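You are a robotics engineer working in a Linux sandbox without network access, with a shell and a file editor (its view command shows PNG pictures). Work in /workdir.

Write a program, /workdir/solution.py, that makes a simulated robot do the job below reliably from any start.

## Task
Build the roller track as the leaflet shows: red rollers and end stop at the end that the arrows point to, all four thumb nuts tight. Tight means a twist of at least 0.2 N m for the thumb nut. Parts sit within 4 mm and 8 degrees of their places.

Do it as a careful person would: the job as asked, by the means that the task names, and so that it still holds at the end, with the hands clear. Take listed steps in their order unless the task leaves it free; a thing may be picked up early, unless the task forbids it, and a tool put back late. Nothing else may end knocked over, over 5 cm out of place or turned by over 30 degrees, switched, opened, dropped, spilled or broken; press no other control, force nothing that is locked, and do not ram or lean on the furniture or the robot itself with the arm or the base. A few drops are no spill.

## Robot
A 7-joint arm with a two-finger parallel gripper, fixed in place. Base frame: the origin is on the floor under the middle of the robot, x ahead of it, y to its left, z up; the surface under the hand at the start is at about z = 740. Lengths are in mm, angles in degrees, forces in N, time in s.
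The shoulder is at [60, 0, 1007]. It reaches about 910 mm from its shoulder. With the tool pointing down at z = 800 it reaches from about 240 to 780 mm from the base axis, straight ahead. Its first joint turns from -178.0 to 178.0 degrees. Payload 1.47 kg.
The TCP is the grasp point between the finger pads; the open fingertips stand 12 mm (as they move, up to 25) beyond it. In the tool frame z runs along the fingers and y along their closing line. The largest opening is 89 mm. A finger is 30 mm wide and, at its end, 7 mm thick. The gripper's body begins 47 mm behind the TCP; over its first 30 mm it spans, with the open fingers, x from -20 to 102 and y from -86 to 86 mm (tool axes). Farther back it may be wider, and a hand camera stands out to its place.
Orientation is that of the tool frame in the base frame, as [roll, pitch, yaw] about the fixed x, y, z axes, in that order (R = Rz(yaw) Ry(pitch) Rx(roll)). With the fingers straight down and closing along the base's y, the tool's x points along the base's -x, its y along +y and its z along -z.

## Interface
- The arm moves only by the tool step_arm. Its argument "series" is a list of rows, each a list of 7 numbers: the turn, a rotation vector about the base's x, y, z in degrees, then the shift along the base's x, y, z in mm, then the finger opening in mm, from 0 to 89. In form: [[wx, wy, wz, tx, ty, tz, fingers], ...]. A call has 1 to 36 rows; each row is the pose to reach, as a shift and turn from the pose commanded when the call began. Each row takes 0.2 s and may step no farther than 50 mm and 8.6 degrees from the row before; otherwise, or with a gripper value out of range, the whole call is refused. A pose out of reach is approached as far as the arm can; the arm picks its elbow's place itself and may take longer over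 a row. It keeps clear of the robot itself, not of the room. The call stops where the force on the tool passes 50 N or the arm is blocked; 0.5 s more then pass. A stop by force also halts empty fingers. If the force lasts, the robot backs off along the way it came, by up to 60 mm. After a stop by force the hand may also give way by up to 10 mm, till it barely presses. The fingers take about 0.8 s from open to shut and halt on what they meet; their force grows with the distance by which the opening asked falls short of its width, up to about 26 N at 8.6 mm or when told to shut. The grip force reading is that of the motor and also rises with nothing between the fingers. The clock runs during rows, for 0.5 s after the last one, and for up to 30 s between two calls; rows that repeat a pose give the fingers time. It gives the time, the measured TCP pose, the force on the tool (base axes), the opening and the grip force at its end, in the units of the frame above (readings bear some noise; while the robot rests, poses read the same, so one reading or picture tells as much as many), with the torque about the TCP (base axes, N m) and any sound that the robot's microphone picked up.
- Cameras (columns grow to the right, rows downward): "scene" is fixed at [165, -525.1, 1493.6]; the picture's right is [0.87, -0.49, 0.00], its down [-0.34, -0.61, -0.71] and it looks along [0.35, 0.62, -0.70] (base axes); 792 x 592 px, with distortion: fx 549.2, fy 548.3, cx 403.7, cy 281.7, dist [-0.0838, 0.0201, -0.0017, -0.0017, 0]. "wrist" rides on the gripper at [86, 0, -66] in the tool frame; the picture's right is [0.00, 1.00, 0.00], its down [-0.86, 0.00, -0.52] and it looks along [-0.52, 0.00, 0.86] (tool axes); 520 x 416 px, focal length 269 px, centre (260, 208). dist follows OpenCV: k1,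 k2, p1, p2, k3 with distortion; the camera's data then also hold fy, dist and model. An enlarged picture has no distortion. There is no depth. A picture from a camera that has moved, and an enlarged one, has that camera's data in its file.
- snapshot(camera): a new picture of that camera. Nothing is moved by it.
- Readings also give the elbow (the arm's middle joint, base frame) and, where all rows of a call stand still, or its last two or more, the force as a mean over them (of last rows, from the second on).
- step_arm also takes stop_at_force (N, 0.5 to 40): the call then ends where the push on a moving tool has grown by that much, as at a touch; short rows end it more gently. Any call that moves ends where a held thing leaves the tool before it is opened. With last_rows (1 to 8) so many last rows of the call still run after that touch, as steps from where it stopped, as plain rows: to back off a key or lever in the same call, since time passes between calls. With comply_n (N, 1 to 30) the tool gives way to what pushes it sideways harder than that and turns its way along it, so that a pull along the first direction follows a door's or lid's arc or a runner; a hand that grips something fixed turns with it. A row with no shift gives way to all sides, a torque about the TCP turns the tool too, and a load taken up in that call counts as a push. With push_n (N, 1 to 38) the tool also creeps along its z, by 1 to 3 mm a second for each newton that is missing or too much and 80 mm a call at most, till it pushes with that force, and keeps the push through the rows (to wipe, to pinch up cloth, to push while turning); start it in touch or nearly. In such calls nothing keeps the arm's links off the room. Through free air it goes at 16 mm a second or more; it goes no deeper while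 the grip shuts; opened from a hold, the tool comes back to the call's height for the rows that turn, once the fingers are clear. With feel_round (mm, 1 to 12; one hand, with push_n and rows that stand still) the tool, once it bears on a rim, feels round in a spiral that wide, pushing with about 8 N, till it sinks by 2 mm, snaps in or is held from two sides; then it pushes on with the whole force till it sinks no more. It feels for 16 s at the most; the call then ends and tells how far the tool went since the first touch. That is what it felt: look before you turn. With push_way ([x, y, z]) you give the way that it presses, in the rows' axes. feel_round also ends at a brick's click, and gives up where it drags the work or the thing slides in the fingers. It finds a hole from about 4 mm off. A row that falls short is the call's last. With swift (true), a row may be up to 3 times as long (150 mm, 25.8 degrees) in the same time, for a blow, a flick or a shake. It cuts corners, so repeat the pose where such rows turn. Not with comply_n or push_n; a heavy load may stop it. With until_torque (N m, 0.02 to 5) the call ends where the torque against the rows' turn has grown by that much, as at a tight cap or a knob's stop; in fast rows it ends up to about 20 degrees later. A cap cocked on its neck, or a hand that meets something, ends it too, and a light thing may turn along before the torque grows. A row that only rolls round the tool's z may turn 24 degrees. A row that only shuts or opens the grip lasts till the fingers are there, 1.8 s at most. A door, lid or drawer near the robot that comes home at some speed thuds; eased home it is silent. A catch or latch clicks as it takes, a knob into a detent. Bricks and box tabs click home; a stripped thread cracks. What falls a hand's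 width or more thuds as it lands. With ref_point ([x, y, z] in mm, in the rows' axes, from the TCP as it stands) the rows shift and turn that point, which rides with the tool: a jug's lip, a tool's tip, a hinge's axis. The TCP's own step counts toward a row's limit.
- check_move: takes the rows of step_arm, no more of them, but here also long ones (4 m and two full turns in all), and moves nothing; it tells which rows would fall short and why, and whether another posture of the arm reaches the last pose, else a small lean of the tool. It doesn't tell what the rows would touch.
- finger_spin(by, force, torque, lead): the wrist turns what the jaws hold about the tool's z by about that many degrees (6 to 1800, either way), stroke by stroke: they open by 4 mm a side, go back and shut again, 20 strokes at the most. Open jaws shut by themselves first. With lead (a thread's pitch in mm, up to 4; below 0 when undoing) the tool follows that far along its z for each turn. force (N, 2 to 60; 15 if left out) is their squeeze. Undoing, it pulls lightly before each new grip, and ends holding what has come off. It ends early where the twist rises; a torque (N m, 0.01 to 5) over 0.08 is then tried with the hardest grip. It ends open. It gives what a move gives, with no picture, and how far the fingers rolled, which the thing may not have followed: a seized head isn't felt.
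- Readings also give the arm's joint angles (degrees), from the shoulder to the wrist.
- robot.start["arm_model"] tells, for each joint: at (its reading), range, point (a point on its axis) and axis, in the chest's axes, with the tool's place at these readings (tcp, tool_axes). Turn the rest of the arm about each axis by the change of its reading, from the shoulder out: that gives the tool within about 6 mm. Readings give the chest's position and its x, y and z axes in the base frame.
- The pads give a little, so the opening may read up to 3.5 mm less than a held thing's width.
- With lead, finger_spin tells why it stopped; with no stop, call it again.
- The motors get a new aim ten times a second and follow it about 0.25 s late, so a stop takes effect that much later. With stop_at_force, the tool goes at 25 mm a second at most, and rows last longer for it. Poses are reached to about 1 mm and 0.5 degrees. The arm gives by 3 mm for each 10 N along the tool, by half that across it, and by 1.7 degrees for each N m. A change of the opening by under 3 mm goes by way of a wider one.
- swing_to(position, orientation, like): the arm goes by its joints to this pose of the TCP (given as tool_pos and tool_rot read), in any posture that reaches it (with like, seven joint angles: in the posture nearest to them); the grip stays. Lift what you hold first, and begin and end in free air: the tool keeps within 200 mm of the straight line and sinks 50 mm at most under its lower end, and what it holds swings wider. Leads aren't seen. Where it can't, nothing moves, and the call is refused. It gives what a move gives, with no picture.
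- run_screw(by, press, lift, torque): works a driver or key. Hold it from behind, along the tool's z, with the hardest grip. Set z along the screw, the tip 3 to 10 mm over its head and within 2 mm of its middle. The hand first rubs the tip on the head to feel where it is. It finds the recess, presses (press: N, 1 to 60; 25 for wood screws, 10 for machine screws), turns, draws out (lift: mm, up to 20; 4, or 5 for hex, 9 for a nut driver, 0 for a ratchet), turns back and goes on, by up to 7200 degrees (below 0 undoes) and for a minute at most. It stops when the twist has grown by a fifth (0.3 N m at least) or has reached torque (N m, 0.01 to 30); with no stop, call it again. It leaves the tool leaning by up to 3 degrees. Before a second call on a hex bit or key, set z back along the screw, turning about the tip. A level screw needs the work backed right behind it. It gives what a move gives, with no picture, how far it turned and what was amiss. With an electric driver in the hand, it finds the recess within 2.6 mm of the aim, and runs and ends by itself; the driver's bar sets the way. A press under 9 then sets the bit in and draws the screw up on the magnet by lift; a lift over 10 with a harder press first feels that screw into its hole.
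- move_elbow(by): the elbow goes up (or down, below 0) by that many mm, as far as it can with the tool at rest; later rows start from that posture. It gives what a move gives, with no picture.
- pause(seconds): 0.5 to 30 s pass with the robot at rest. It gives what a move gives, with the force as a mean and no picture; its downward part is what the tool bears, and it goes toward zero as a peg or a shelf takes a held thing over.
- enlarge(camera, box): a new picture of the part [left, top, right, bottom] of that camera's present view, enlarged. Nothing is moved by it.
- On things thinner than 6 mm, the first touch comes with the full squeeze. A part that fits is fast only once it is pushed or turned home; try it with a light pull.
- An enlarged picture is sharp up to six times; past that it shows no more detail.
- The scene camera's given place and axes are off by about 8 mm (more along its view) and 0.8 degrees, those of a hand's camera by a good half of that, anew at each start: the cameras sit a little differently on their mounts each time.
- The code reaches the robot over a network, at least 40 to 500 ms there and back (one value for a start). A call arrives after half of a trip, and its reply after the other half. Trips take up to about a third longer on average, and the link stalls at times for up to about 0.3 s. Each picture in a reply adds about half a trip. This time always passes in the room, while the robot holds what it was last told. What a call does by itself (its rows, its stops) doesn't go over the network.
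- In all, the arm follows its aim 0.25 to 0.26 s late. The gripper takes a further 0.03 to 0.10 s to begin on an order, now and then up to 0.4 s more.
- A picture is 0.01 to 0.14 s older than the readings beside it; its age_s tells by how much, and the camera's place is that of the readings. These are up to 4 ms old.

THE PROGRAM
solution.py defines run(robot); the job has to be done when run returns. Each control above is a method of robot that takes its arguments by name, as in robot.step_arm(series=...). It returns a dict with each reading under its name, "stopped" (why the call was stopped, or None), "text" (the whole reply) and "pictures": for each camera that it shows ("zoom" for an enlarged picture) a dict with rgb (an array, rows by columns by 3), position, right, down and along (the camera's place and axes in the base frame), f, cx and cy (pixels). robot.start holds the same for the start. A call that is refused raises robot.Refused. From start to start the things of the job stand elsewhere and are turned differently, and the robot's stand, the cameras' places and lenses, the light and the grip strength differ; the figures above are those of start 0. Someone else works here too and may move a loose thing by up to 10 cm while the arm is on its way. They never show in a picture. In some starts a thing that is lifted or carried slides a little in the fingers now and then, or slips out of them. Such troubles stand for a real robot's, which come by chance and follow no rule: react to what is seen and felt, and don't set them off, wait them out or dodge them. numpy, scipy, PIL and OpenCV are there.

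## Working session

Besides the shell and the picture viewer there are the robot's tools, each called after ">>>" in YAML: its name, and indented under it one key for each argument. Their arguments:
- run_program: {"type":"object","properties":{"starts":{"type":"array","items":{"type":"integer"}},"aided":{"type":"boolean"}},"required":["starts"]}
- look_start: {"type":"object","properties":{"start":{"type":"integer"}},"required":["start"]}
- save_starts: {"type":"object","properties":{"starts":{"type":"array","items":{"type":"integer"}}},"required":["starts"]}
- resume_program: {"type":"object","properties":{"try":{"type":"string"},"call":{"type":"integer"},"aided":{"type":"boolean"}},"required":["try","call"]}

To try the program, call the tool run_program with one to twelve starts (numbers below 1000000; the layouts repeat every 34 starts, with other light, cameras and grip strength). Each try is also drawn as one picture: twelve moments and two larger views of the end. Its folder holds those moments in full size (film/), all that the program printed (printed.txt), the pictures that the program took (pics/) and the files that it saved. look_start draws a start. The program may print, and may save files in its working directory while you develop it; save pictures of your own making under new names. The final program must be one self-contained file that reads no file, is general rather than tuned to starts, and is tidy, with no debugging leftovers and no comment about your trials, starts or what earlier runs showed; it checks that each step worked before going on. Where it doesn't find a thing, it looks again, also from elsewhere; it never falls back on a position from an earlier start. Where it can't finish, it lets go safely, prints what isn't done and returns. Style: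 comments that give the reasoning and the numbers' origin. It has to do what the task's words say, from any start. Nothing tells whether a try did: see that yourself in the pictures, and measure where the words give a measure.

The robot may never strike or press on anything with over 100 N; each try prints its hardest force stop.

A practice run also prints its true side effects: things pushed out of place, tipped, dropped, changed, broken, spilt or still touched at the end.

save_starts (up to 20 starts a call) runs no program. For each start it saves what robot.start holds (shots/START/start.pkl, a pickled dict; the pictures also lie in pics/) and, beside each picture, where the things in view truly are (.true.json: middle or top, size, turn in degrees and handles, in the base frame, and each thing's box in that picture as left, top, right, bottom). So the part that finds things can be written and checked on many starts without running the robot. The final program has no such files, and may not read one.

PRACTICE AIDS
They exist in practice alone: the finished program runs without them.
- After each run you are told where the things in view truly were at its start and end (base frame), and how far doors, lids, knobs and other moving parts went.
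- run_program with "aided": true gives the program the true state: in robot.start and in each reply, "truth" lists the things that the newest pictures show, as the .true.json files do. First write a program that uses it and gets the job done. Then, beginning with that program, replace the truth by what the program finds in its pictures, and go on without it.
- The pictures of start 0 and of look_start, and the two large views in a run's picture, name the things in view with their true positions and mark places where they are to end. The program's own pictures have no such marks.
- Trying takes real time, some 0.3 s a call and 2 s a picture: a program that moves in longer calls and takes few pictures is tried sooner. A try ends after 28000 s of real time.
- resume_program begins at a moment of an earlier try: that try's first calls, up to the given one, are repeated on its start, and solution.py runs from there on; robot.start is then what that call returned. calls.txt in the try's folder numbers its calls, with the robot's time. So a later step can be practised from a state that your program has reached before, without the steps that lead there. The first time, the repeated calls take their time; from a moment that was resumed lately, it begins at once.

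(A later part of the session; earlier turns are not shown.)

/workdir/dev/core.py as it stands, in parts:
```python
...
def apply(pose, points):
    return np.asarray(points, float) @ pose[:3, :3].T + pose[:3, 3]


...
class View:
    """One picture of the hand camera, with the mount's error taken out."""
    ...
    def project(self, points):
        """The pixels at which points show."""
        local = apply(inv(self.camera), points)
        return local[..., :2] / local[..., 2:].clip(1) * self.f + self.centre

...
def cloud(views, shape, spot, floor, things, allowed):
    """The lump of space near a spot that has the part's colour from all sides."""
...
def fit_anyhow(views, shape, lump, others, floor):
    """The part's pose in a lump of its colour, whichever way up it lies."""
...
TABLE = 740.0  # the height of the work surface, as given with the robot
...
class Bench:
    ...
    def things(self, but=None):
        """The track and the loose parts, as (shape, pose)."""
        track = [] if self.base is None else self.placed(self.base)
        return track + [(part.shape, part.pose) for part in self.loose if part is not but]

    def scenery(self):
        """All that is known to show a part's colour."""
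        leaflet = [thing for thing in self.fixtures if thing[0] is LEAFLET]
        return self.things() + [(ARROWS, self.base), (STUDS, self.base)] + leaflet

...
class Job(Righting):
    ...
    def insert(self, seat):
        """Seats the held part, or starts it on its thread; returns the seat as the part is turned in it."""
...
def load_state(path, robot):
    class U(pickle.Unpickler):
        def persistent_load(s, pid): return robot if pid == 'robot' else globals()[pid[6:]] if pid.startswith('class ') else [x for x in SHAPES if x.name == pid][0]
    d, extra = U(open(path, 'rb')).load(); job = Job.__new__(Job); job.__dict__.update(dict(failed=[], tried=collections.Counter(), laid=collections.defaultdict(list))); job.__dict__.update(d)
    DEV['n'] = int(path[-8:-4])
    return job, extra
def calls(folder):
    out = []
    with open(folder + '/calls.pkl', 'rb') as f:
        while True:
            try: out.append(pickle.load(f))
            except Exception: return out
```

```bash
cd /workdir && sed -n 345,505p src/p3*.py; grep -n -A16 "def make_stop" src/p2*.py; ls runs/037_start252/fit | tail -50 | tr '\n' ' '; ls runs/037_start252/state* | tr '\n' ' ' | sed 's/runs.037_start252.//g'
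```

```text
    solid[likely] = (votes > 0).sum(0) - 2.5 * (votes < 0).sum(0) > 1.2
    solid = solid.reshape([len(axis) for axis in axes])
    lumps = (ndimage.label(ndimage.binary_dilation(solid, iterations=2))[0] * solid).ravel()
    # Voxels count the more, the more views agree on them and the nearer they are to the spot.
    weights = np.zeros(len(points))
    away = np.linalg.norm((points[likely] - spot)[:, :2], axis=1) / half
    weights[likely] = votes.sum(0).clip(0) ** 2 * np.exp(-2 * away ** 2)
    return points[lumps == np.bincount(lumps, weights, minlength=2)[1:].argmax() + 1]


def evened(shape, pose):
    """The same pose of a turned part, spun about its axis so that its x is level and its z highest."""
    axes = pose[:3, :3].copy()
    if shape in ROLLERS:
        axes[:, 1] = np.cross((0, 0, 1), axes[:, 0])
        axes[:, 2] = np.cross(axes[:, 0], axes[:, 1])
    elif shape in ROUND and np.abs(axes[:2, 2]).max() > 1e-3:
        axes[:, 0] = np.cross((0, 0, 1), axes[:, 2])
        axes[:, 1] = np.cross(axes[:, 2], axes[:, 0])
    pose = pose.copy()
    pose[:3, :3] = axes / np.linalg.norm(axes, axis=0)
    return pose


def slid(views, shape, pose, spans, others, step=2):
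    """As search, but the part stays level: spans are along it, across it and about the vertical."""
    level = flat(*pose[:3, 3], yaw_of(pose))
    group = [(shape, inv(level) @ pose)]
    return search(views, group, level, (*spans[:2], 0, 0, 0, spans[2]), others, step) @ group[0][1]


def strands(lump, radius):
    """The two straight strands of this radius that fill a lump best, where it is more than one part."""
    some = np.random.default_rng(0).permutation(lump)[:1500]
    ways = np.diff(some, axis=0)
    ways /= np.linalg.norm(ways, axis=1, keepdims=True)
    near = np.linalg.norm(np.cross(some - some[1:, None], ways[:, None]), axis=2) < radius
    first = near[near.sum(1).argmax()]
    second = near[(near & ~first).sum(1).argmax()]
    return [some[first], some[second]] if (second & ~first).mean() > 0.2 else []


def first_guesses(views, shape, lump, others, floor):
    """Rough poses in a lump: the part on each face, on the table or the plate, and the best leaning ones."""
    middle, centred = lump.mean(0), frame(-(shape.low + shape.high) / 2)
    long = shape in (RAIL, BAR)
    if shape in ROUND:
        # Directions of the axis about 20 degrees apart, in a spiral over the sphere.
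        tilts = np.degrees(np.arccos(np.linspace(1, -1, 100)))
        leaning = [flat(*middle, 137.5 * i) @ frame(turn=(tilt, 0, 0)) @ centred for i, tilt in enumerate(tilts)]
        leaning = [search(views, shape, pose, (6, 6, 6, 0, 0, 0), others, 2) for pose in leaning]
        lying, spans = [flat(*middle) @ frame(turn=(tilt, 0, 0)) @ centred for tilt in (0, 180)], (9, 9, 0)
    elif shape in ROLLERS:
        # On top of other rollers only a bit of this one may stand out, which tells no direction.
        lying, spans = [flat(*middle, yaw) for yaw in range(0, 180, 10)], (15, 15, 4)
        leaning = [search(views, shape, pose @ frame(turn=(0, dip, 0)), (30, 9, 15, 0, 0, 0), others, 3)
                   for pose in lying for dip in range(-36, 37, 12)]
    else:
        # Seen mostly from above, a lump is smeared upward; so its direction is taken from the plan.
        way = np.linalg.eigh(np.cov(lump[:, :2].T))[1][:, -1]
        along = (lump - middle)[:, :2] @ way
        rise = np.polyfit(along, lump[:, 2], 1)[0]
        middle = middle + np.r_[way, rise] * np.percentile(along, (1, 99)).mean()
        level = flat(*middle, np.degrees(np.arctan2(way[1], way[0])))
        slope = frame(turn=(0, -np.degrees(np.arctan(rise)), 0))
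        rolls = [frame(turn=(roll, 0, 0)) @ centred for roll in range(0, 360, 15)]
        spans = (0, 7, 7, 0, 2, 2) if long else (7, 7, 7, 0, 6, 6)
        leaning = [search(views, shape, level @ slope @ roll, spans, others, 2.5) for roll in rolls]
        if long:
            leaning = [search(views, shape, pose, (20, 0, 0, 0, 0, 0), others, 2.5) for pose in leaning]
        lying, spans = [level @ roll for roll in rolls[::6]], (20, 13, 2.5) if long else (9, 9, 6)
    lying = [slid(views, shape, raised(pose, height - apply(pose, shape.hull)[:, 2].min()), spans, others)
             for pose in lying for height in (floor, floor + PLATE_TOP)]
    return [pose for poses, most in ((lying, 5), (leaning, 7))
            for pose in sorted(poses, key=lambda pose: -edge_score(views, shape, pose, others, 1.0))[:most]]


def fit_anyhow(views, shape, lump, others, floor):
    """The part's pose in a lump of its colour, whichever way up it lies."""
    def merit(pose):
        """Of like fits, the likelier one lies on a face, and neither floats nor reaches into anything."""
        height = apply(pose, shape.hull)[:, 2].min() - floor
        support = min([height] + [clearance(shape, pose, *other, 5) for other in others])
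        odds = (1 if -3 < support < 4 else 0.8) * (1 if np.abs(pose[2, :3]).max() > 0.998 else 0.85)
        score = evidence(views, shape, pose, others)
        return score - (1 - odds) * abs(score)

    fits = []
    freedom = (4, 4, 4, 8 * (shape not in ROLLERS), 8, 8 * (shape not in ROUND))
    # The two rails, or the two bars, may lie across each other in one lump.
    lumps = [lump] + (strands(lump, 0.6 * shape.high[2]) if shape in (RAIL, BAR) else [])
    log("  lumps", [len(l) for l in lumps])  #dbg
    for pose in [pose for lump in lumps for pose in first_guesses(views, shape, lump, others, floor)]:
        pose = refine(views, shape, pose, freedom, others, (3, 2))
        if shape in (RAIL, BAR):
            pose = search(views, shape, pose, (40, 0, 0, 0, 0, 0), others)
        fits.append(evened(shape, refine(views, shape, pose, freedom, others)))
    log("  fits", [(round(tilt_of(p)), round(merit(p)), round(evidence(views, shape, p, others)), round(edge_score(views, shape, p, others), 2)) for p in fits])  #dbg
    pose = max(fits, key=merit)
    if shape is RAIL:
        # A rail fits nearly as well some notches along.
        shifted = [pose @ flat(i * NOTCH_PITCH, 0, 0) for i in range(-3, 4)]
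        pose = max((refine(views, shape, start, freedom, others) for start in shifted), key=merit)
    elif shape in (BAR, STOP):
        # These fit nearly as well the other way up: only the pegs, or the holes, tell.
        flipped = pose @ frame(np.add(*shape.blocks[0]), (180, 0, 0))
        pose = max((pose, refine(views, shape, flipped, freedom, others)), key=merit)
    return pose


def along_arrows(views, base):
    """The base's pose, turned if need be so that its x runs the way the arrows point."""
    # Points on the arrowheads, beside the shafts.
    barbs = grid([33, 35, 37, 39], [-70.3, -60.7, 60.7, 70.3], [PLATE_TOP])
    ways = [base, base @ flat(0, 0, 0, 180)]
    yellow = [sum(view.sample(view.coloured("yellow"), view.project(apply(way, barbs))).sum() for view in views)
              for way in ways]
    log("arrows", yellow)  #dbg
    return ways[int(np.argmax(yellow))]


class Eyes:
    """What all pictures of the hand camera share: its error on the mount, and the light."""

    def __init__(self):
        self.mount_error = np.eye(4)
        self.calibrated = False
        self.table_colour = None

    def learn_table_colour(self, views, table):
        """The table is the commonest colour on the work surface in front of the robot."""
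        points = grid(np.arange(400, 760, 6), np.arange(-450, 450, 6), [table])
        colours = np.vstack([view.sample(view.rgb, view.project(points))[view.shows(points)] for view in views])
        tones = -np.diff(np.log(colours + 8), axis=1)
        counts, a, b = np.histogram2d(*tones.T, bins=np.arange(-1, 1, 0.02))
        i, j = np.unravel_index(cv2.GaussianBlur(counts, (0, 0), 1).argmax(), counts.shape)
        self.table_colour = np.median(colours[np.linalg.norm(tones - (a[i] + 0.01, b[j] + 0.01), axis=1) < 0.04], 0)

    def calibrate(self, views, base):
        """Finds the camera's error on its mount, and the base's pose, from views of the base.

        The error shifts the base by up to 15 mm in a picture, more than lies between neighbouring
        edges. So each view is first fitted alone, and these fits give the start for the joint one.
        """
        marks = grid([-120, 0, 120], [-60, 60], [PLATE_TOP])
        seen = []
        for view in views:
            alone = search([view], BASE, base, (18, 18, 12, 0, 0, 2), step=3)
            alone = refine([view], BASE, alone, (5, 5, 5, 1, 1, 1), reaches=(4, 3, 2, 1.5))
            seen.append(view.project(apply(alone, marks)))

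        def misfit(x):
            self.mount_error = frame(x[4:7], x[7:])
            points = apply(base @ flat(*x[:4]), marks)
            gaps = [(view.project(points) - pixels).ravel() * 250 / view.f for view, pixels in zip(views, seen)]
            return np.r_[np.concatenate(gaps), x[2] / 3, x[4:] / MOUNT_SPREAD]

        x = least_squares(misfit, np.zeros(10), loss="soft_l1").x
        self.mount_error = frame(x[4:7], x[7:])
        return refine(views, BASE, base @ flat(*x[:4]), (5, 5, 1, 0, 0, 1), reaches=(2.5, 2, 1.5, 1, 0.7, 0.7),
                      mount_freedom=MOUNT_SPREAD)
240:def make_stop():
241-    """A block with two holes for the bars' pegs."""
242-    shape = Shape("end stop", "orange")
243-    shape.block((-55.7, -9.8, 0), (55.7, 9.8, 19.7), spacing=3)
244-    for side in (-1, 1):
245-        shape.ring((side * STUD_Y, 0, 0), 5)
246-        # The rubber pads.
247-        for z in (3, 17):
248-            shape.line((-28, side * 11.9, z), (28, side * 11.9, z), spacing=3)
249-        for x in (-28, 28):
250-            shape.line((x, side * 11.9, 3), (x, side * 11.9, 17), spacing=3)
251-    shape.blocks.append((np.array([-28.0, -12, 3]), np.array([28.0, 12, 17])))
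252-    return shape.finish(grid(np.arange(-50, 51, 5), [-5, 0, 5], [16]))
253-
254-
255-def make_bridge():
256-    """A deck with a bore for the sensor, on two legs with holes for the bars' pegs."""
0451.jpg 0453.jpg 0459.jpg 0461.jpg 0466.jpg 0468.jpg 0470.jpg 0477.jpg 0479.jpg 0484.jpg 0486.jpg 0488.jpg 0514.jpg 0523.jpg 0525.jpg 0544.jpg 0553.jpg 0556.jpg 0580.jpg 0583.jpg 0607.jpg 0610.jpg 0634.jpg 0637.jpg 0661.jpg 0664.jpg 0690.jpg 0699.jpg 0702.jpg 0726.jpg 0729.jpg 0754.jpg 0757.jpg 0782.jpg 0785.jpg 0809.jpg 0812.jpg 0836.jpg 0839.jpg 0870.jpg 0873.jpg 0897.jpg 0900.jpg 0930.jpg 0932.jpg 0934.jpg 0941.jpg 0943.jpg 0948.jpg 0957.jpg state_0021.pkl state_0047.pkl state_0075.pkl state_0092.pkl state_0110.pkl state_0128.pkl state_0146.pkl state_0164.pkl state_0182.pkl state_0200.pkl state_0218.pkl state_0237.pkl state_0255.pkl state_0300.pkl state_0351.pkl state_0396.pkl state_0441.pkl state_0466.pkl state_0484.pkl state_0493.pkl state_0523.pkl state_0525.pkl state_0553.pkl state_0580.pkl state_0607.pkl state_0634.pkl state_0661.pkl state_0669.pkl state_0699.pkl state_0726.pkl state_0754.pkl state_0782.pkl state_0809.pkl state_0836.pkl state_0870.pkl state_0897.pkl state_0930.pkl state_x0514.pkl state_x0544.pkl state_x0580.pkl state_x0607.pkl state_x0634.pkl state_x0661.pkl state_x0690.pkl state_x0726.pkl state_x0754.pkl state_x0782.pkl state_x0809.pkl state_x0836.pkl state_x0870.pkl state_x0897.pkl state_x0930.pkl 
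```

```bash
cd /workdir && python3 -c "
import cv2,numpy as np
ims=[cv2.imread('runs/037_start252/fit/%04d.jpg'%n) for n in (514,544,580,607,930)]
print([i.shape for i in ims])
w=1600
ims=[cv2.resize(i,(w,int(i.shape[0]*w/i.shape[1]))) for i in ims]
cv2.imwrite('/tmp/z.png',np.vstack(ims))
"; grep -A1 "  lumps" runs/037_start252/dev.log | grep fits | cut -c1-300
```

```text
[(624, 780, 3), (624, 780, 3), (624, 780, 3), (624, 780, 3), (624, 780, 3)]
  fits [(1, 247, 247, 0.64), (179, 197, 197, 0.51), (90, 51, 51, 0.36), (90, 143, 143, 0.46), (3, 22, 27, 0.34), (9, 145, 213, 0.57), (1, 247, 247, 0.64), (80, 70, 103, 0.43), (179, 201, 201, 0.52), (1, 236, 236, 0.62), (27, 32, 47, 0.36), (100, 80, 117, 0.43)]
  fits [(180, 510, 510, 0.85), (0, 396, 396, 0.84), (90, 289, 289, 0.64), (90, 271, 271, 0.64), (3, 153, 153, 0.51), (180, 510, 510, 0.85), (0, 396, 396, 0.84), (0, 396, 396, 0.84), (180, 510, 510, 0.85), (90, 271, 271, 0.64), (180, 510, 510, 0.85), (0, 396, 396, 0.84)]
  fits [(90, 433, 433, 0.81), (89, 427, 427, 0.8), (0, 275, 275, 0.66), (179, 217, 217, 0.53), (1, 63, 79, 0.4), (90, 433, 433, 0.81), (89, 427, 427, 0.8), (0, 275, 275, 0.66), (83, 291, 343, 0.7), (97, 280, 329, 0.69), (90, 433, 433, 0.81), (7, 220, 259, 0.63)]
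  fits [(180, 533, 533, 0.86), (0, 433, 433, 0.86), (90, 315, 315, 0.65), (90, 266, 266, 0.63), (3, 33, 41, 0.35), (180, 533, 533, 0.86), (0, 433, 433, 0.86), (180, 533, 533, 0.86), (180, 533, 533, 0.86), (0, 433, 433, 0.86), (0, 433, 433, 0.86), (90, 315, 315, 0.65)]
  fits [(180, 534, 534, 0.85), (0, 424, 424, 0.84), (90, 298, 298, 0.65), (90, 292, 292, 0.64), (0, 425, 425, 0.84), (0, 424, 424, 0.84), (180, 534, 534, 0.85), (90, 298, 298, 0.65), (180, 534, 534, 0.85), (0, 424, 424, 0.84), (0, 423, 423, 0.84), (90, 292, 292, 0.64)]
  fits [(179, 520, 520, 0.85), (1, 406, 406, 0.83), (91, 284, 284, 0.63), (89, 268, 268, 0.61), (4, 140, 165, 0.51), (179, 520, 520, 0.85), (1, 406, 406, 0.83), (179, 520, 520, 0.85), (1, 406, 406, 0.83), (91, 284, 284, 0.63), (179, 520, 520, 0.85), (89, 268, 268, 0.61)]
  fits [(179, 506, 506, 0.83), (1, 399, 399, 0.81), (90, 270, 270, 0.62), (89, 281, 281, 0.63), (3, 158, 158, 0.5), (179, 506, 506, 0.83), (1, 399, 399, 0.81), (179, 505, 505, 0.83), (1, 399, 399, 0.81), (179, 506, 506, 0.83), (90, 270, 270, 0.62), (89, 281, 281, 0.63)]
  fits [(90, 417, 417, 0.82), (90, 439, 439, 0.79), (1, 280, 280, 0.67), (179, 221, 221, 0.53), (7, 134, 157, 0.51), (90, 417, 417, 0.82), (90, 439, 439, 0.79), (1, 280, 280, 0.67), (85, 339, 398, 0.76), (95, 355, 417, 0.79), (90, 417, 417, 0.82), (90, 436, 436, 0.78)]
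  fits [(179, 516, 516, 0.83), (1, 404, 404, 0.82), (90, 281, 281, 0.63), (90, 265, 265, 0.61), (7, 54, 79, 0.4), (1, 404, 404, 0.82), (179, 516, 516, 0.83), (164, 273, 322, 0.64), (16, 158, 233, 0.6), (89, 281, 281, 0.63), (90, 265, 265, 0.61), (179, 516, 516, 0.83)]
  fits [(180, 534, 534, 0.86), (0, 423, 423, 0.86), (90, 311, 311, 0.64), (90, 264, 264, 0.63), (4, 51, 76, 0.4), (180, 534, 534, 0.86), (0, 423, 423, 0.86), (180, 534, 534, 0.86), (180, 534, 534, 0.86), (0, 423, 423, 0.86), (90, 311, 311, 0.64), (0, 423, 423, 0.86)]
  fits [(90, 457, 457, 0.81), (90, 428, 428, 0.83), (0, 273, 273, 0.66), (179, 214, 214, 0.52), (4, 126, 148, 0.49), (90, 428, 428, 0.83), (90, 457, 457, 0.81), (87, 384, 384, 0.76), (91, 428, 428, 0.83), (0, 273, 273, 0.66), (6, 207, 244, 0.61), (82, 253, 298, 0.67)]
  fits [(180, 479, 479, 0.83), (0, 382, 382, 0.82), (91, 280, 280, 0.62), (89, 238, 238, 0.61), (7, 45, 53, 0.37), (0, 382, 382, 0.82), (180, 479, 479, 0.83), (0, 382, 382, 0.82), (180, 479, 479, 0.83), (179, 480, 480, 0.82), (91, 280, 280, 0.62), (89, 238, 238, 0.61)]
  fits [(178, 505, 505, 0.83), (1, 396, 396, 0.82), (91, 279, 279, 0.63), (89, 261, 261, 0.61), (5, 181, 213, 0.58), (1, 396, 396, 0.82), (178, 505, 505, 0.83), (178, 505, 505, 0.83), (2, 396, 396, 0.82), (179, 505, 505, 0.83), (91, 279, 279, 0.63), (89, 261, 261, 0.61)]
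  fits [(3, 94, 94, 0.43), (85, 68, 80, 0.4), (92, 100, 100, 0.41), (9, 19, 28, 0.34), (176, 31, 37, 0.34), (60, 361, 425, 0.8), (120, 372, 438, 0.78), (125, 459, 539, 0.85), (55, 372, 438, 0.85), (35, 247, 291, 0.67), (42, 172, 202, 0.56), (60, 359, 422, 0.8)]
  fits [(0, 419, 419, 0.85), (180, 358, 358, 0.68), (89, 315, 315, 0.65), (90, 266, 266, 0.63), (1, 42, 52, 0.37), (0, 419, 419, 0.85), (0, 419, 419, 0.85), (0, 419, 419, 0.85), (89, 315, 315, 0.65), (180, 358, 358, 0.68), (90, 266, 266, 0.63), (83, 203, 239, 0.58)]
```

View /tmp/z.png

```text
read_image /tmp/z.png failed: ret.returncode=1, ret.stderr=b'convert: the picture is 1600x6400 pixels; each side may be at most 4096\n'
```

```bash
cd /workdir && python3 -c "
import cv2,numpy as np
ims=[cv2.imread('runs/037_start252/fit/%04d.jpg'%n) for n in (514,544,580,726)]
cv2.imwrite('/tmp/z.png',np.vstack([np.hstack(ims[:2]),np.hstack(ims[2:])]))
"
```

```text
(no output)
```

View /tmp/z.png

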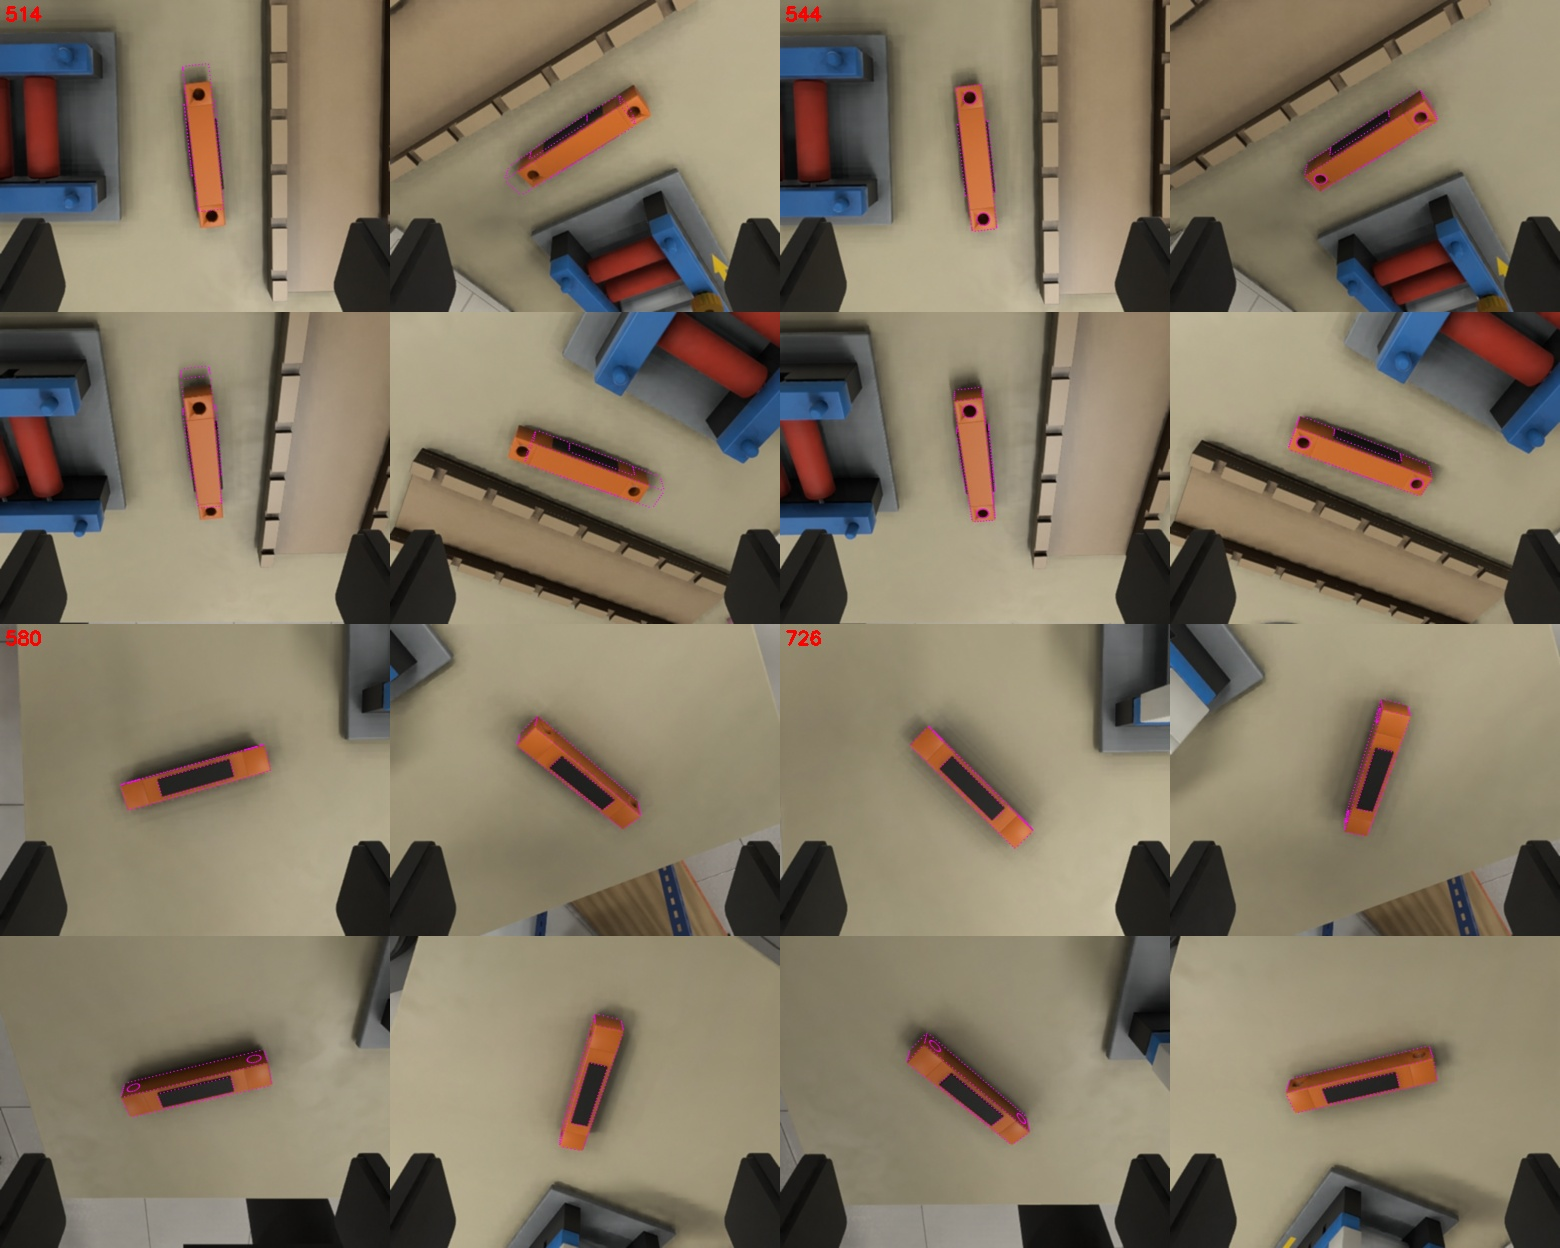

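```bash
cd /workdir && cat > /tmp/st.py <<'E'
import sys; sys.path.insert(0,'/workdir/dev')
from core import *
import glob,pickle
run='037_start252'
c=calls('/workdir/runs/'+run)
out=[]
for f in sorted(glob.glob('/workdir/runs/%s/state_x*.pkl'%run)):
    n=int(f[-8:-4])
    job,extra=load_state(f,None)
    shape,spot,k=extra[:3]
    idx=[i for i in range(n+1) if c[i][0]=='enlarge'][-k:]
    views=[View(c[i][2]['pictures']['zoom'],88.7,job.eyes) for i in idx]
    lump=cloud(views,shape,spot,TABLE,job.scenery(),job.over_table)
    pose=fit_anyhow(views,shape,lump,job.things(),TABLE)
    out.append((n,idx,pose))
pickle.dump(out,open('/tmp/stops.pkl','wb'))
rows=[]
for n,idx,pose in out:
    if n not in (580,726,809,897): continue
    job,extra=load_state('/workdir/runs/%s/state_x%04d.pkl'%(run,n),None)
    ims=[]
    for i in idx:
        v=View(c[i][2]['pictures']['zoom'],88.7,job.eyes)
        p=v.project(apply(pose,(0,0,10)))
        ims.append(cv2.getRectSubPix(np.uint8(c[i][2]['pictures']['zoom']['rgb']),(400,400),tuple(map(float,p))))
    rows.append(np.hstack(ims))
cv2.imwrite('/tmp/z.png',np.vstack(rows)[...,::-1])
E
python3 /tmp/st.py | grep -v "lumps\|fits"; sed -n 1,200p src/p3*.py
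```

```text
# ---- Seeing

# Colours as ranges of (brightness, log red/green, log green/blue), all relative to the table top,
# which takes out the light and the camera's cast.
COLOURS = {
    "grey": [((0.5, 1.3), (-0.2, 0.02), (-0.35, -0.11))],
    "black": [((0.0, 0.58), (-0.2, 0.02), (-0.35, -0.04))],
    "dark": [((0.0, 0.45), (-0.3, 0.3), (-0.4, 0.3))],
    "blue": [((0.2, 1.5), (-1.5, -0.28), (-1.2, -0.35))],
    "red": [((0.2, 1.3), (0.5, 2.0), (-0.2, 0.2))],
    "orange": [((0.35, 1.5), (0.3, 0.85), (0.22, 1.0))],
    "yellow": [((0.4, 1.7), (-0.05, 0.28), (0.4, 2.0))],
    "dull brass": [((0.25, 2.5), (-0.08, 0.35), (0.25, 2.0))],
    "white": [((1.05, 2.5), (-0.15, 0.03), (-0.3, -0.08))],
    "pale": [((0.4, 2.5), (-0.15, 0.06), (-0.32, -0.07))],
    "steel": [((0.62, 2.5), (-0.15, 0.1), (-0.3, -0.08))],
    "table": [((0.5, 1.3), (-0.07, 0.07), (-0.09, 0.13))],
    "paper": [((1.0, 2.5), (-0.15, 0.03), (-0.3, -0.05))],
}
# The lamp may glint white on a nut.
COLOURS["brass"] = COLOURS["dull brass"] + [((1.35, 2.5), (-0.12, 0.2), (-0.22, 0.25))]
# A part that lies any way up also shows its shaded faces.
SHADED = {"white": "pale", "steel": "pale", "grey": "pale", "paper": "pale"}
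# The hand camera may sit off its given place by about 4 mm, more along its view, and 0.5 degrees.
MOUNT_SPREAD = np.array([4, 4, 5, 0.5, 0.5, 0.5])


class View:
    """One picture of the hand camera, with the mount's error taken out."""

    def __init__(self, picture, opening, eyes):
        self.eyes = eyes
        self.rgb = cv2.GaussianBlur(picture["rgb"].astype(np.float32), (0, 0), 0.7)
        self.size = np.array(self.rgb.shape[1::-1])
        self.f, self.centre = picture["f"], np.array([picture["cx"], picture["cy"]]) - 0.5
        self.given = np.eye(4)
        axes = np.c_[picture["right"], picture["down"], picture["along"]]
        self.given[:3, :3] = Rotation.from_matrix(axes).as_matrix()
        self.given[:3, 3] = picture["position"]
        self.tool = self.given @ inv(MOUNT)
        self.opening = opening
        self.cache = {}

    @property
    def camera(self):
        """The camera's true pose."""
        return self.given @ self.eyes.mount_error

    def project(self, points):
        """The pixels at which points show."""
        local = apply(inv(self.camera), points)
        return local[..., :2] / local[..., 2:].clip(1) * self.f + self.centre

    def sample(self, image, pixels, how=cv2.INTER_LINEAR):
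        """An image's values at these pixels; zero outside it."""
        # OpenCV takes the places as a picture of limited width.
        count = pixels.size // 2
        rows = np.zeros((count // 512 + 1, 512, 2), np.float32)
        rows.reshape(-1, 2)[:count] = pixels.reshape(-1, 2)
        values = cv2.remap(image, rows, None, how).reshape(-1, *image.shape[2:])
        return values[:count].reshape(pixels.shape[:-1] + image.shape[2:])

    def free(self):
        """1 where the picture shows the room, 0 at its border and on the fingers."""
        # Till the mount's error is known, the fingers may show some mm beside their model.
        margin = 1.0 if self.eyes.calibrated else 7.0
        if ("free", margin) not in self.cache:
            mask = np.zeros(self.rgb.shape[:2], np.uint8)
            mask[4:-4, 4:-4] = 1
            for low, high in hand_boxes(self.opening):
                corners = self.project(apply(self.tool, grid(*zip(low - margin, high + margin))))
                cv2.fillConvexPoly(mask, cv2.convexHull(corners.astype(np.int32)), 0)
            self.cache["free", margin] = mask
        return self.cache["free", margin]

    def shows(self, points, others=()):
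        """Which of these points are in sight, given other (shape, pose) things in the way."""
        pixels = self.project(points)
        seen = self.sample(self.free(), pixels, cv2.INTER_NEAREST) > 0
        for shape, pose in others:
            corners = self.project(apply(pose, grid(*zip(shape.low - 1, shape.high + 1))))
            behind = seen & (pixels > corners.min(0)).all(1) & (pixels < corners.max(0)).all(1)
            if behind.any():
                back = inv(pose)
                seen[behind] = ~shape.hides(apply(back, points[behind]), apply(back, self.camera[:3, 3]), 1.0)
        return seen

    def coloured(self, colour):
        """+1 where the picture has this colour, -1 where not, 0 where nothing is seen."""
        if "tones" not in self.cache:
            # Eight grey levels are added so that grain gives no tint to black.
            ratio = (self.rgb + 8) / (self.eyes.table_colour + 8)
            logs = np.log(ratio)
            self.cache["tones"] = ratio.mean(2), logs[..., 0] - logs[..., 1], logs[..., 1] - logs[..., 2]
        if colour not in self.cache:
            tones = self.cache["tones"]
            hit = np.any([np.all([(tone > low) & (tone < high) for tone, (low, high) in zip(tones, ranges)], 0)
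                          for ranges in COLOURS[colour]], 0)
            self.cache[colour] = np.where(hit, 1, -1).astype(np.float32)
        return self.cache[colour] * self.free()

    def unexplained(self, colour, things):
        """As coloured, but 0 also where one of these known things accounts for the colour."""
        votes = self.coloured(SHADED.get(colour, colour))
        for shape, pose in sorted(things, key=lambda thing: thing[0] is BASE):
            outline = np.zeros(votes.shape, np.uint8)
            for piece in shape.pieces:
                if (apply(inv(self.camera) @ pose, piece)[:, 2] > 10).all():
                    pixels = self.project(apply(pose, piece)).round().astype(np.int32)
                    cv2.fillConvexPoly(outline, cv2.convexHull(pixels), 1)
            # Known things are placed to about 2 mm.
            margin = int(2 * self.f / np.linalg.norm(self.camera[:3, 3] - pose[:3, 3])) + 2
            outline = cv2.dilate(outline, np.ones((2 * margin + 1,) * 2))
            own = (outline > 0) & (votes > 0) & (self.coloured(SHADED.get(shape.colour, shape.colour)) > 0)
            if shape is BASE and own.any():
                # The plate, which comes last, has the tint of steel but is darker.
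                brightness = self.cache["tones"][0]
                own &= brightness < 1.2 * np.percentile(brightness[own], 65)
            votes[own] = 0
        return votes

    def on_level(self, pixel, z):
        """Where a pixel's ray meets a level plane."""
        ray = self.camera[:3, :3] @ np.r_[(pixel - self.centre) / self.f, 1]
        return self.camera[:3, 3] + ray * (z - self.camera[2, 3]) / ray[2]

    def grain(self, blur):
        """Edge direction as a doubled angle, of length near 1 on any clear edge, dark or bright."""
        blur = max(0.6, round(blur * 2) / 2)
        if blur not in self.cache:
            smooth = cv2.GaussianBlur(self.rgb, (0, 0), blur)
            level = smooth.mean(2, keepdims=True) + 25
            gy, gx = (g / level for g in np.gradient(smooth, axis=(0, 1)))
            xx, yy, xy = (gx * gx).sum(2), (gy * gy).sum(2), (gx * gy).sum(2)
            # A step of under about a tenth of the brightness is grain or shading.
            faint = (0.07 / np.hypot(blur, 1)) ** 2
            self.cache[blur] = (np.dstack([xx - yy, 2 * xy]) / (xx + yy + faint)[..., None]).astype(np.float32)
        return self.cache[blur]

    def edge_offsets(self, pixels, normals, reach):
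        """Distance along each normal to the clearest near edge, and whether there is one."""
        steps = np.arange(-int(reach) - 3, int(reach) + 4)
        along = normals[:, ::-1] * (-1, 1)
        across = steps[None, :, None] * normals[:, None]
        profile = np.mean([self.sample(self.rgb, (pixels + side * along)[:, None] + across, cv2.INTER_CUBIC)
                           for side in (-1, 0, 1)], 0)
        slope = np.linalg.norm(profile[:, 2:] - profile[:, :-2], axis=2)
        contrast = (slope / (profile[:, 1:-1].mean(2) + 25))[:, 1:-1]
        peak = (slope[:, 1:-1] >= slope[:, 2:]) & (slope[:, 1:-1] > slope[:, :-2]) & (contrast > 0.05)
        score = peak * contrast.clip(max=0.5) ** 0.7 * np.exp(-0.5 * (steps[2:-2] / (0.6 * reach)) ** 2)
        rows, best = np.arange(len(pixels)), score.argmax(1)
        before, at, after = (slope[rows, best + i] for i in range(3))
        # A parabola through the peak places the edge between the pixels.
        between = 0.5 * (before - after) / np.minimum(before - 2 * at + after, -1e-6)
        return steps[best + 2] + between, score[rows, best] > 0


class Trace:
    """The edges of one shape that one view can see."""

    def __init__(self, view, shape, pose, others=(), offset=np.eye(4)):
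        self.view = view
        eye = apply(inv(pose @ offset), view.camera[:3, 3])
        points = shape.contour(eye)
        keep = view.shows(apply(pose @ offset, points), others)
        if shape is not LEAFLET:
            keep &= ~shape.hides(points, eye, -0.3)
        self.points, self.tangents = apply(offset, points[keep]), shape.edges[keep, 3:6] @ offset[:3, :3].T

    def linear(self, pose):
        """Pixels, edge normals, pixels per mm, and how the pixels move with the part and the camera."""
        into = inv(self.view.camera) @ pose
        local = apply(into, self.points)
        depth = local[:, 2:].clip(1)
        scale = self.view.f / depth
        by_local = np.zeros((len(local), 2, 3))
        by_local[:, 0, 0] = by_local[:, 1, 1] = 1
        by_local[:, :, 2] = -local[:, :2] / depth
        by_local *= scale[..., None]
        by_shift = by_local @ into[:3, :3]
        by_part = np.concatenate([by_shift, np.radians(np.cross(self.points[:, None], by_shift))], 2)
        by_camera = -np.concatenate([by_local, np.radians(np.cross(local[:, None], by_local))], 2)
        tangents = np.einsum("nij,nj->ni", by_shift, self.tangents)
        normals = tangents[:, ::-1] * (-1, 1) / (np.linalg.norm(tangents, axis=1, keepdims=True) + 1e-9)
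        return local[:, :2] * scale + self.view.centre, normals, np.median(scale), by_part, by_camera

    def agreement(self, pose, moves, blur_mm):
        """Summed agreement of model and picture edges for each small move of the part."""
        pixels, normals, scale, by_part, _ = self.linear(pose)
        grain = self.view.sample(self.view.grain(blur_mm * scale), pixels + np.einsum("nij,mj->mni", by_part, moves))
        return grain[..., 0] @ (normals[:, 0] ** 2 - normals[:, 1] ** 2) + grain[..., 1] @ (2 * normals.prod(1))


def traces_of(views, shape, pose, others):
    """The traces of a shape, or of a rigid group given as a list of (shape, offset)."""
    group = shape if isinstance(shape, list) else [(shape, np.eye(4))]
    traces = []
    for i, (member, offset) in enumerate(group):
        rest = list(others) + [(other, pose @ place) for j, (other, place) in enumerate(group) if j != i]
        traces += [Trace(view, member, pose, rest, offset) for view in views]
```

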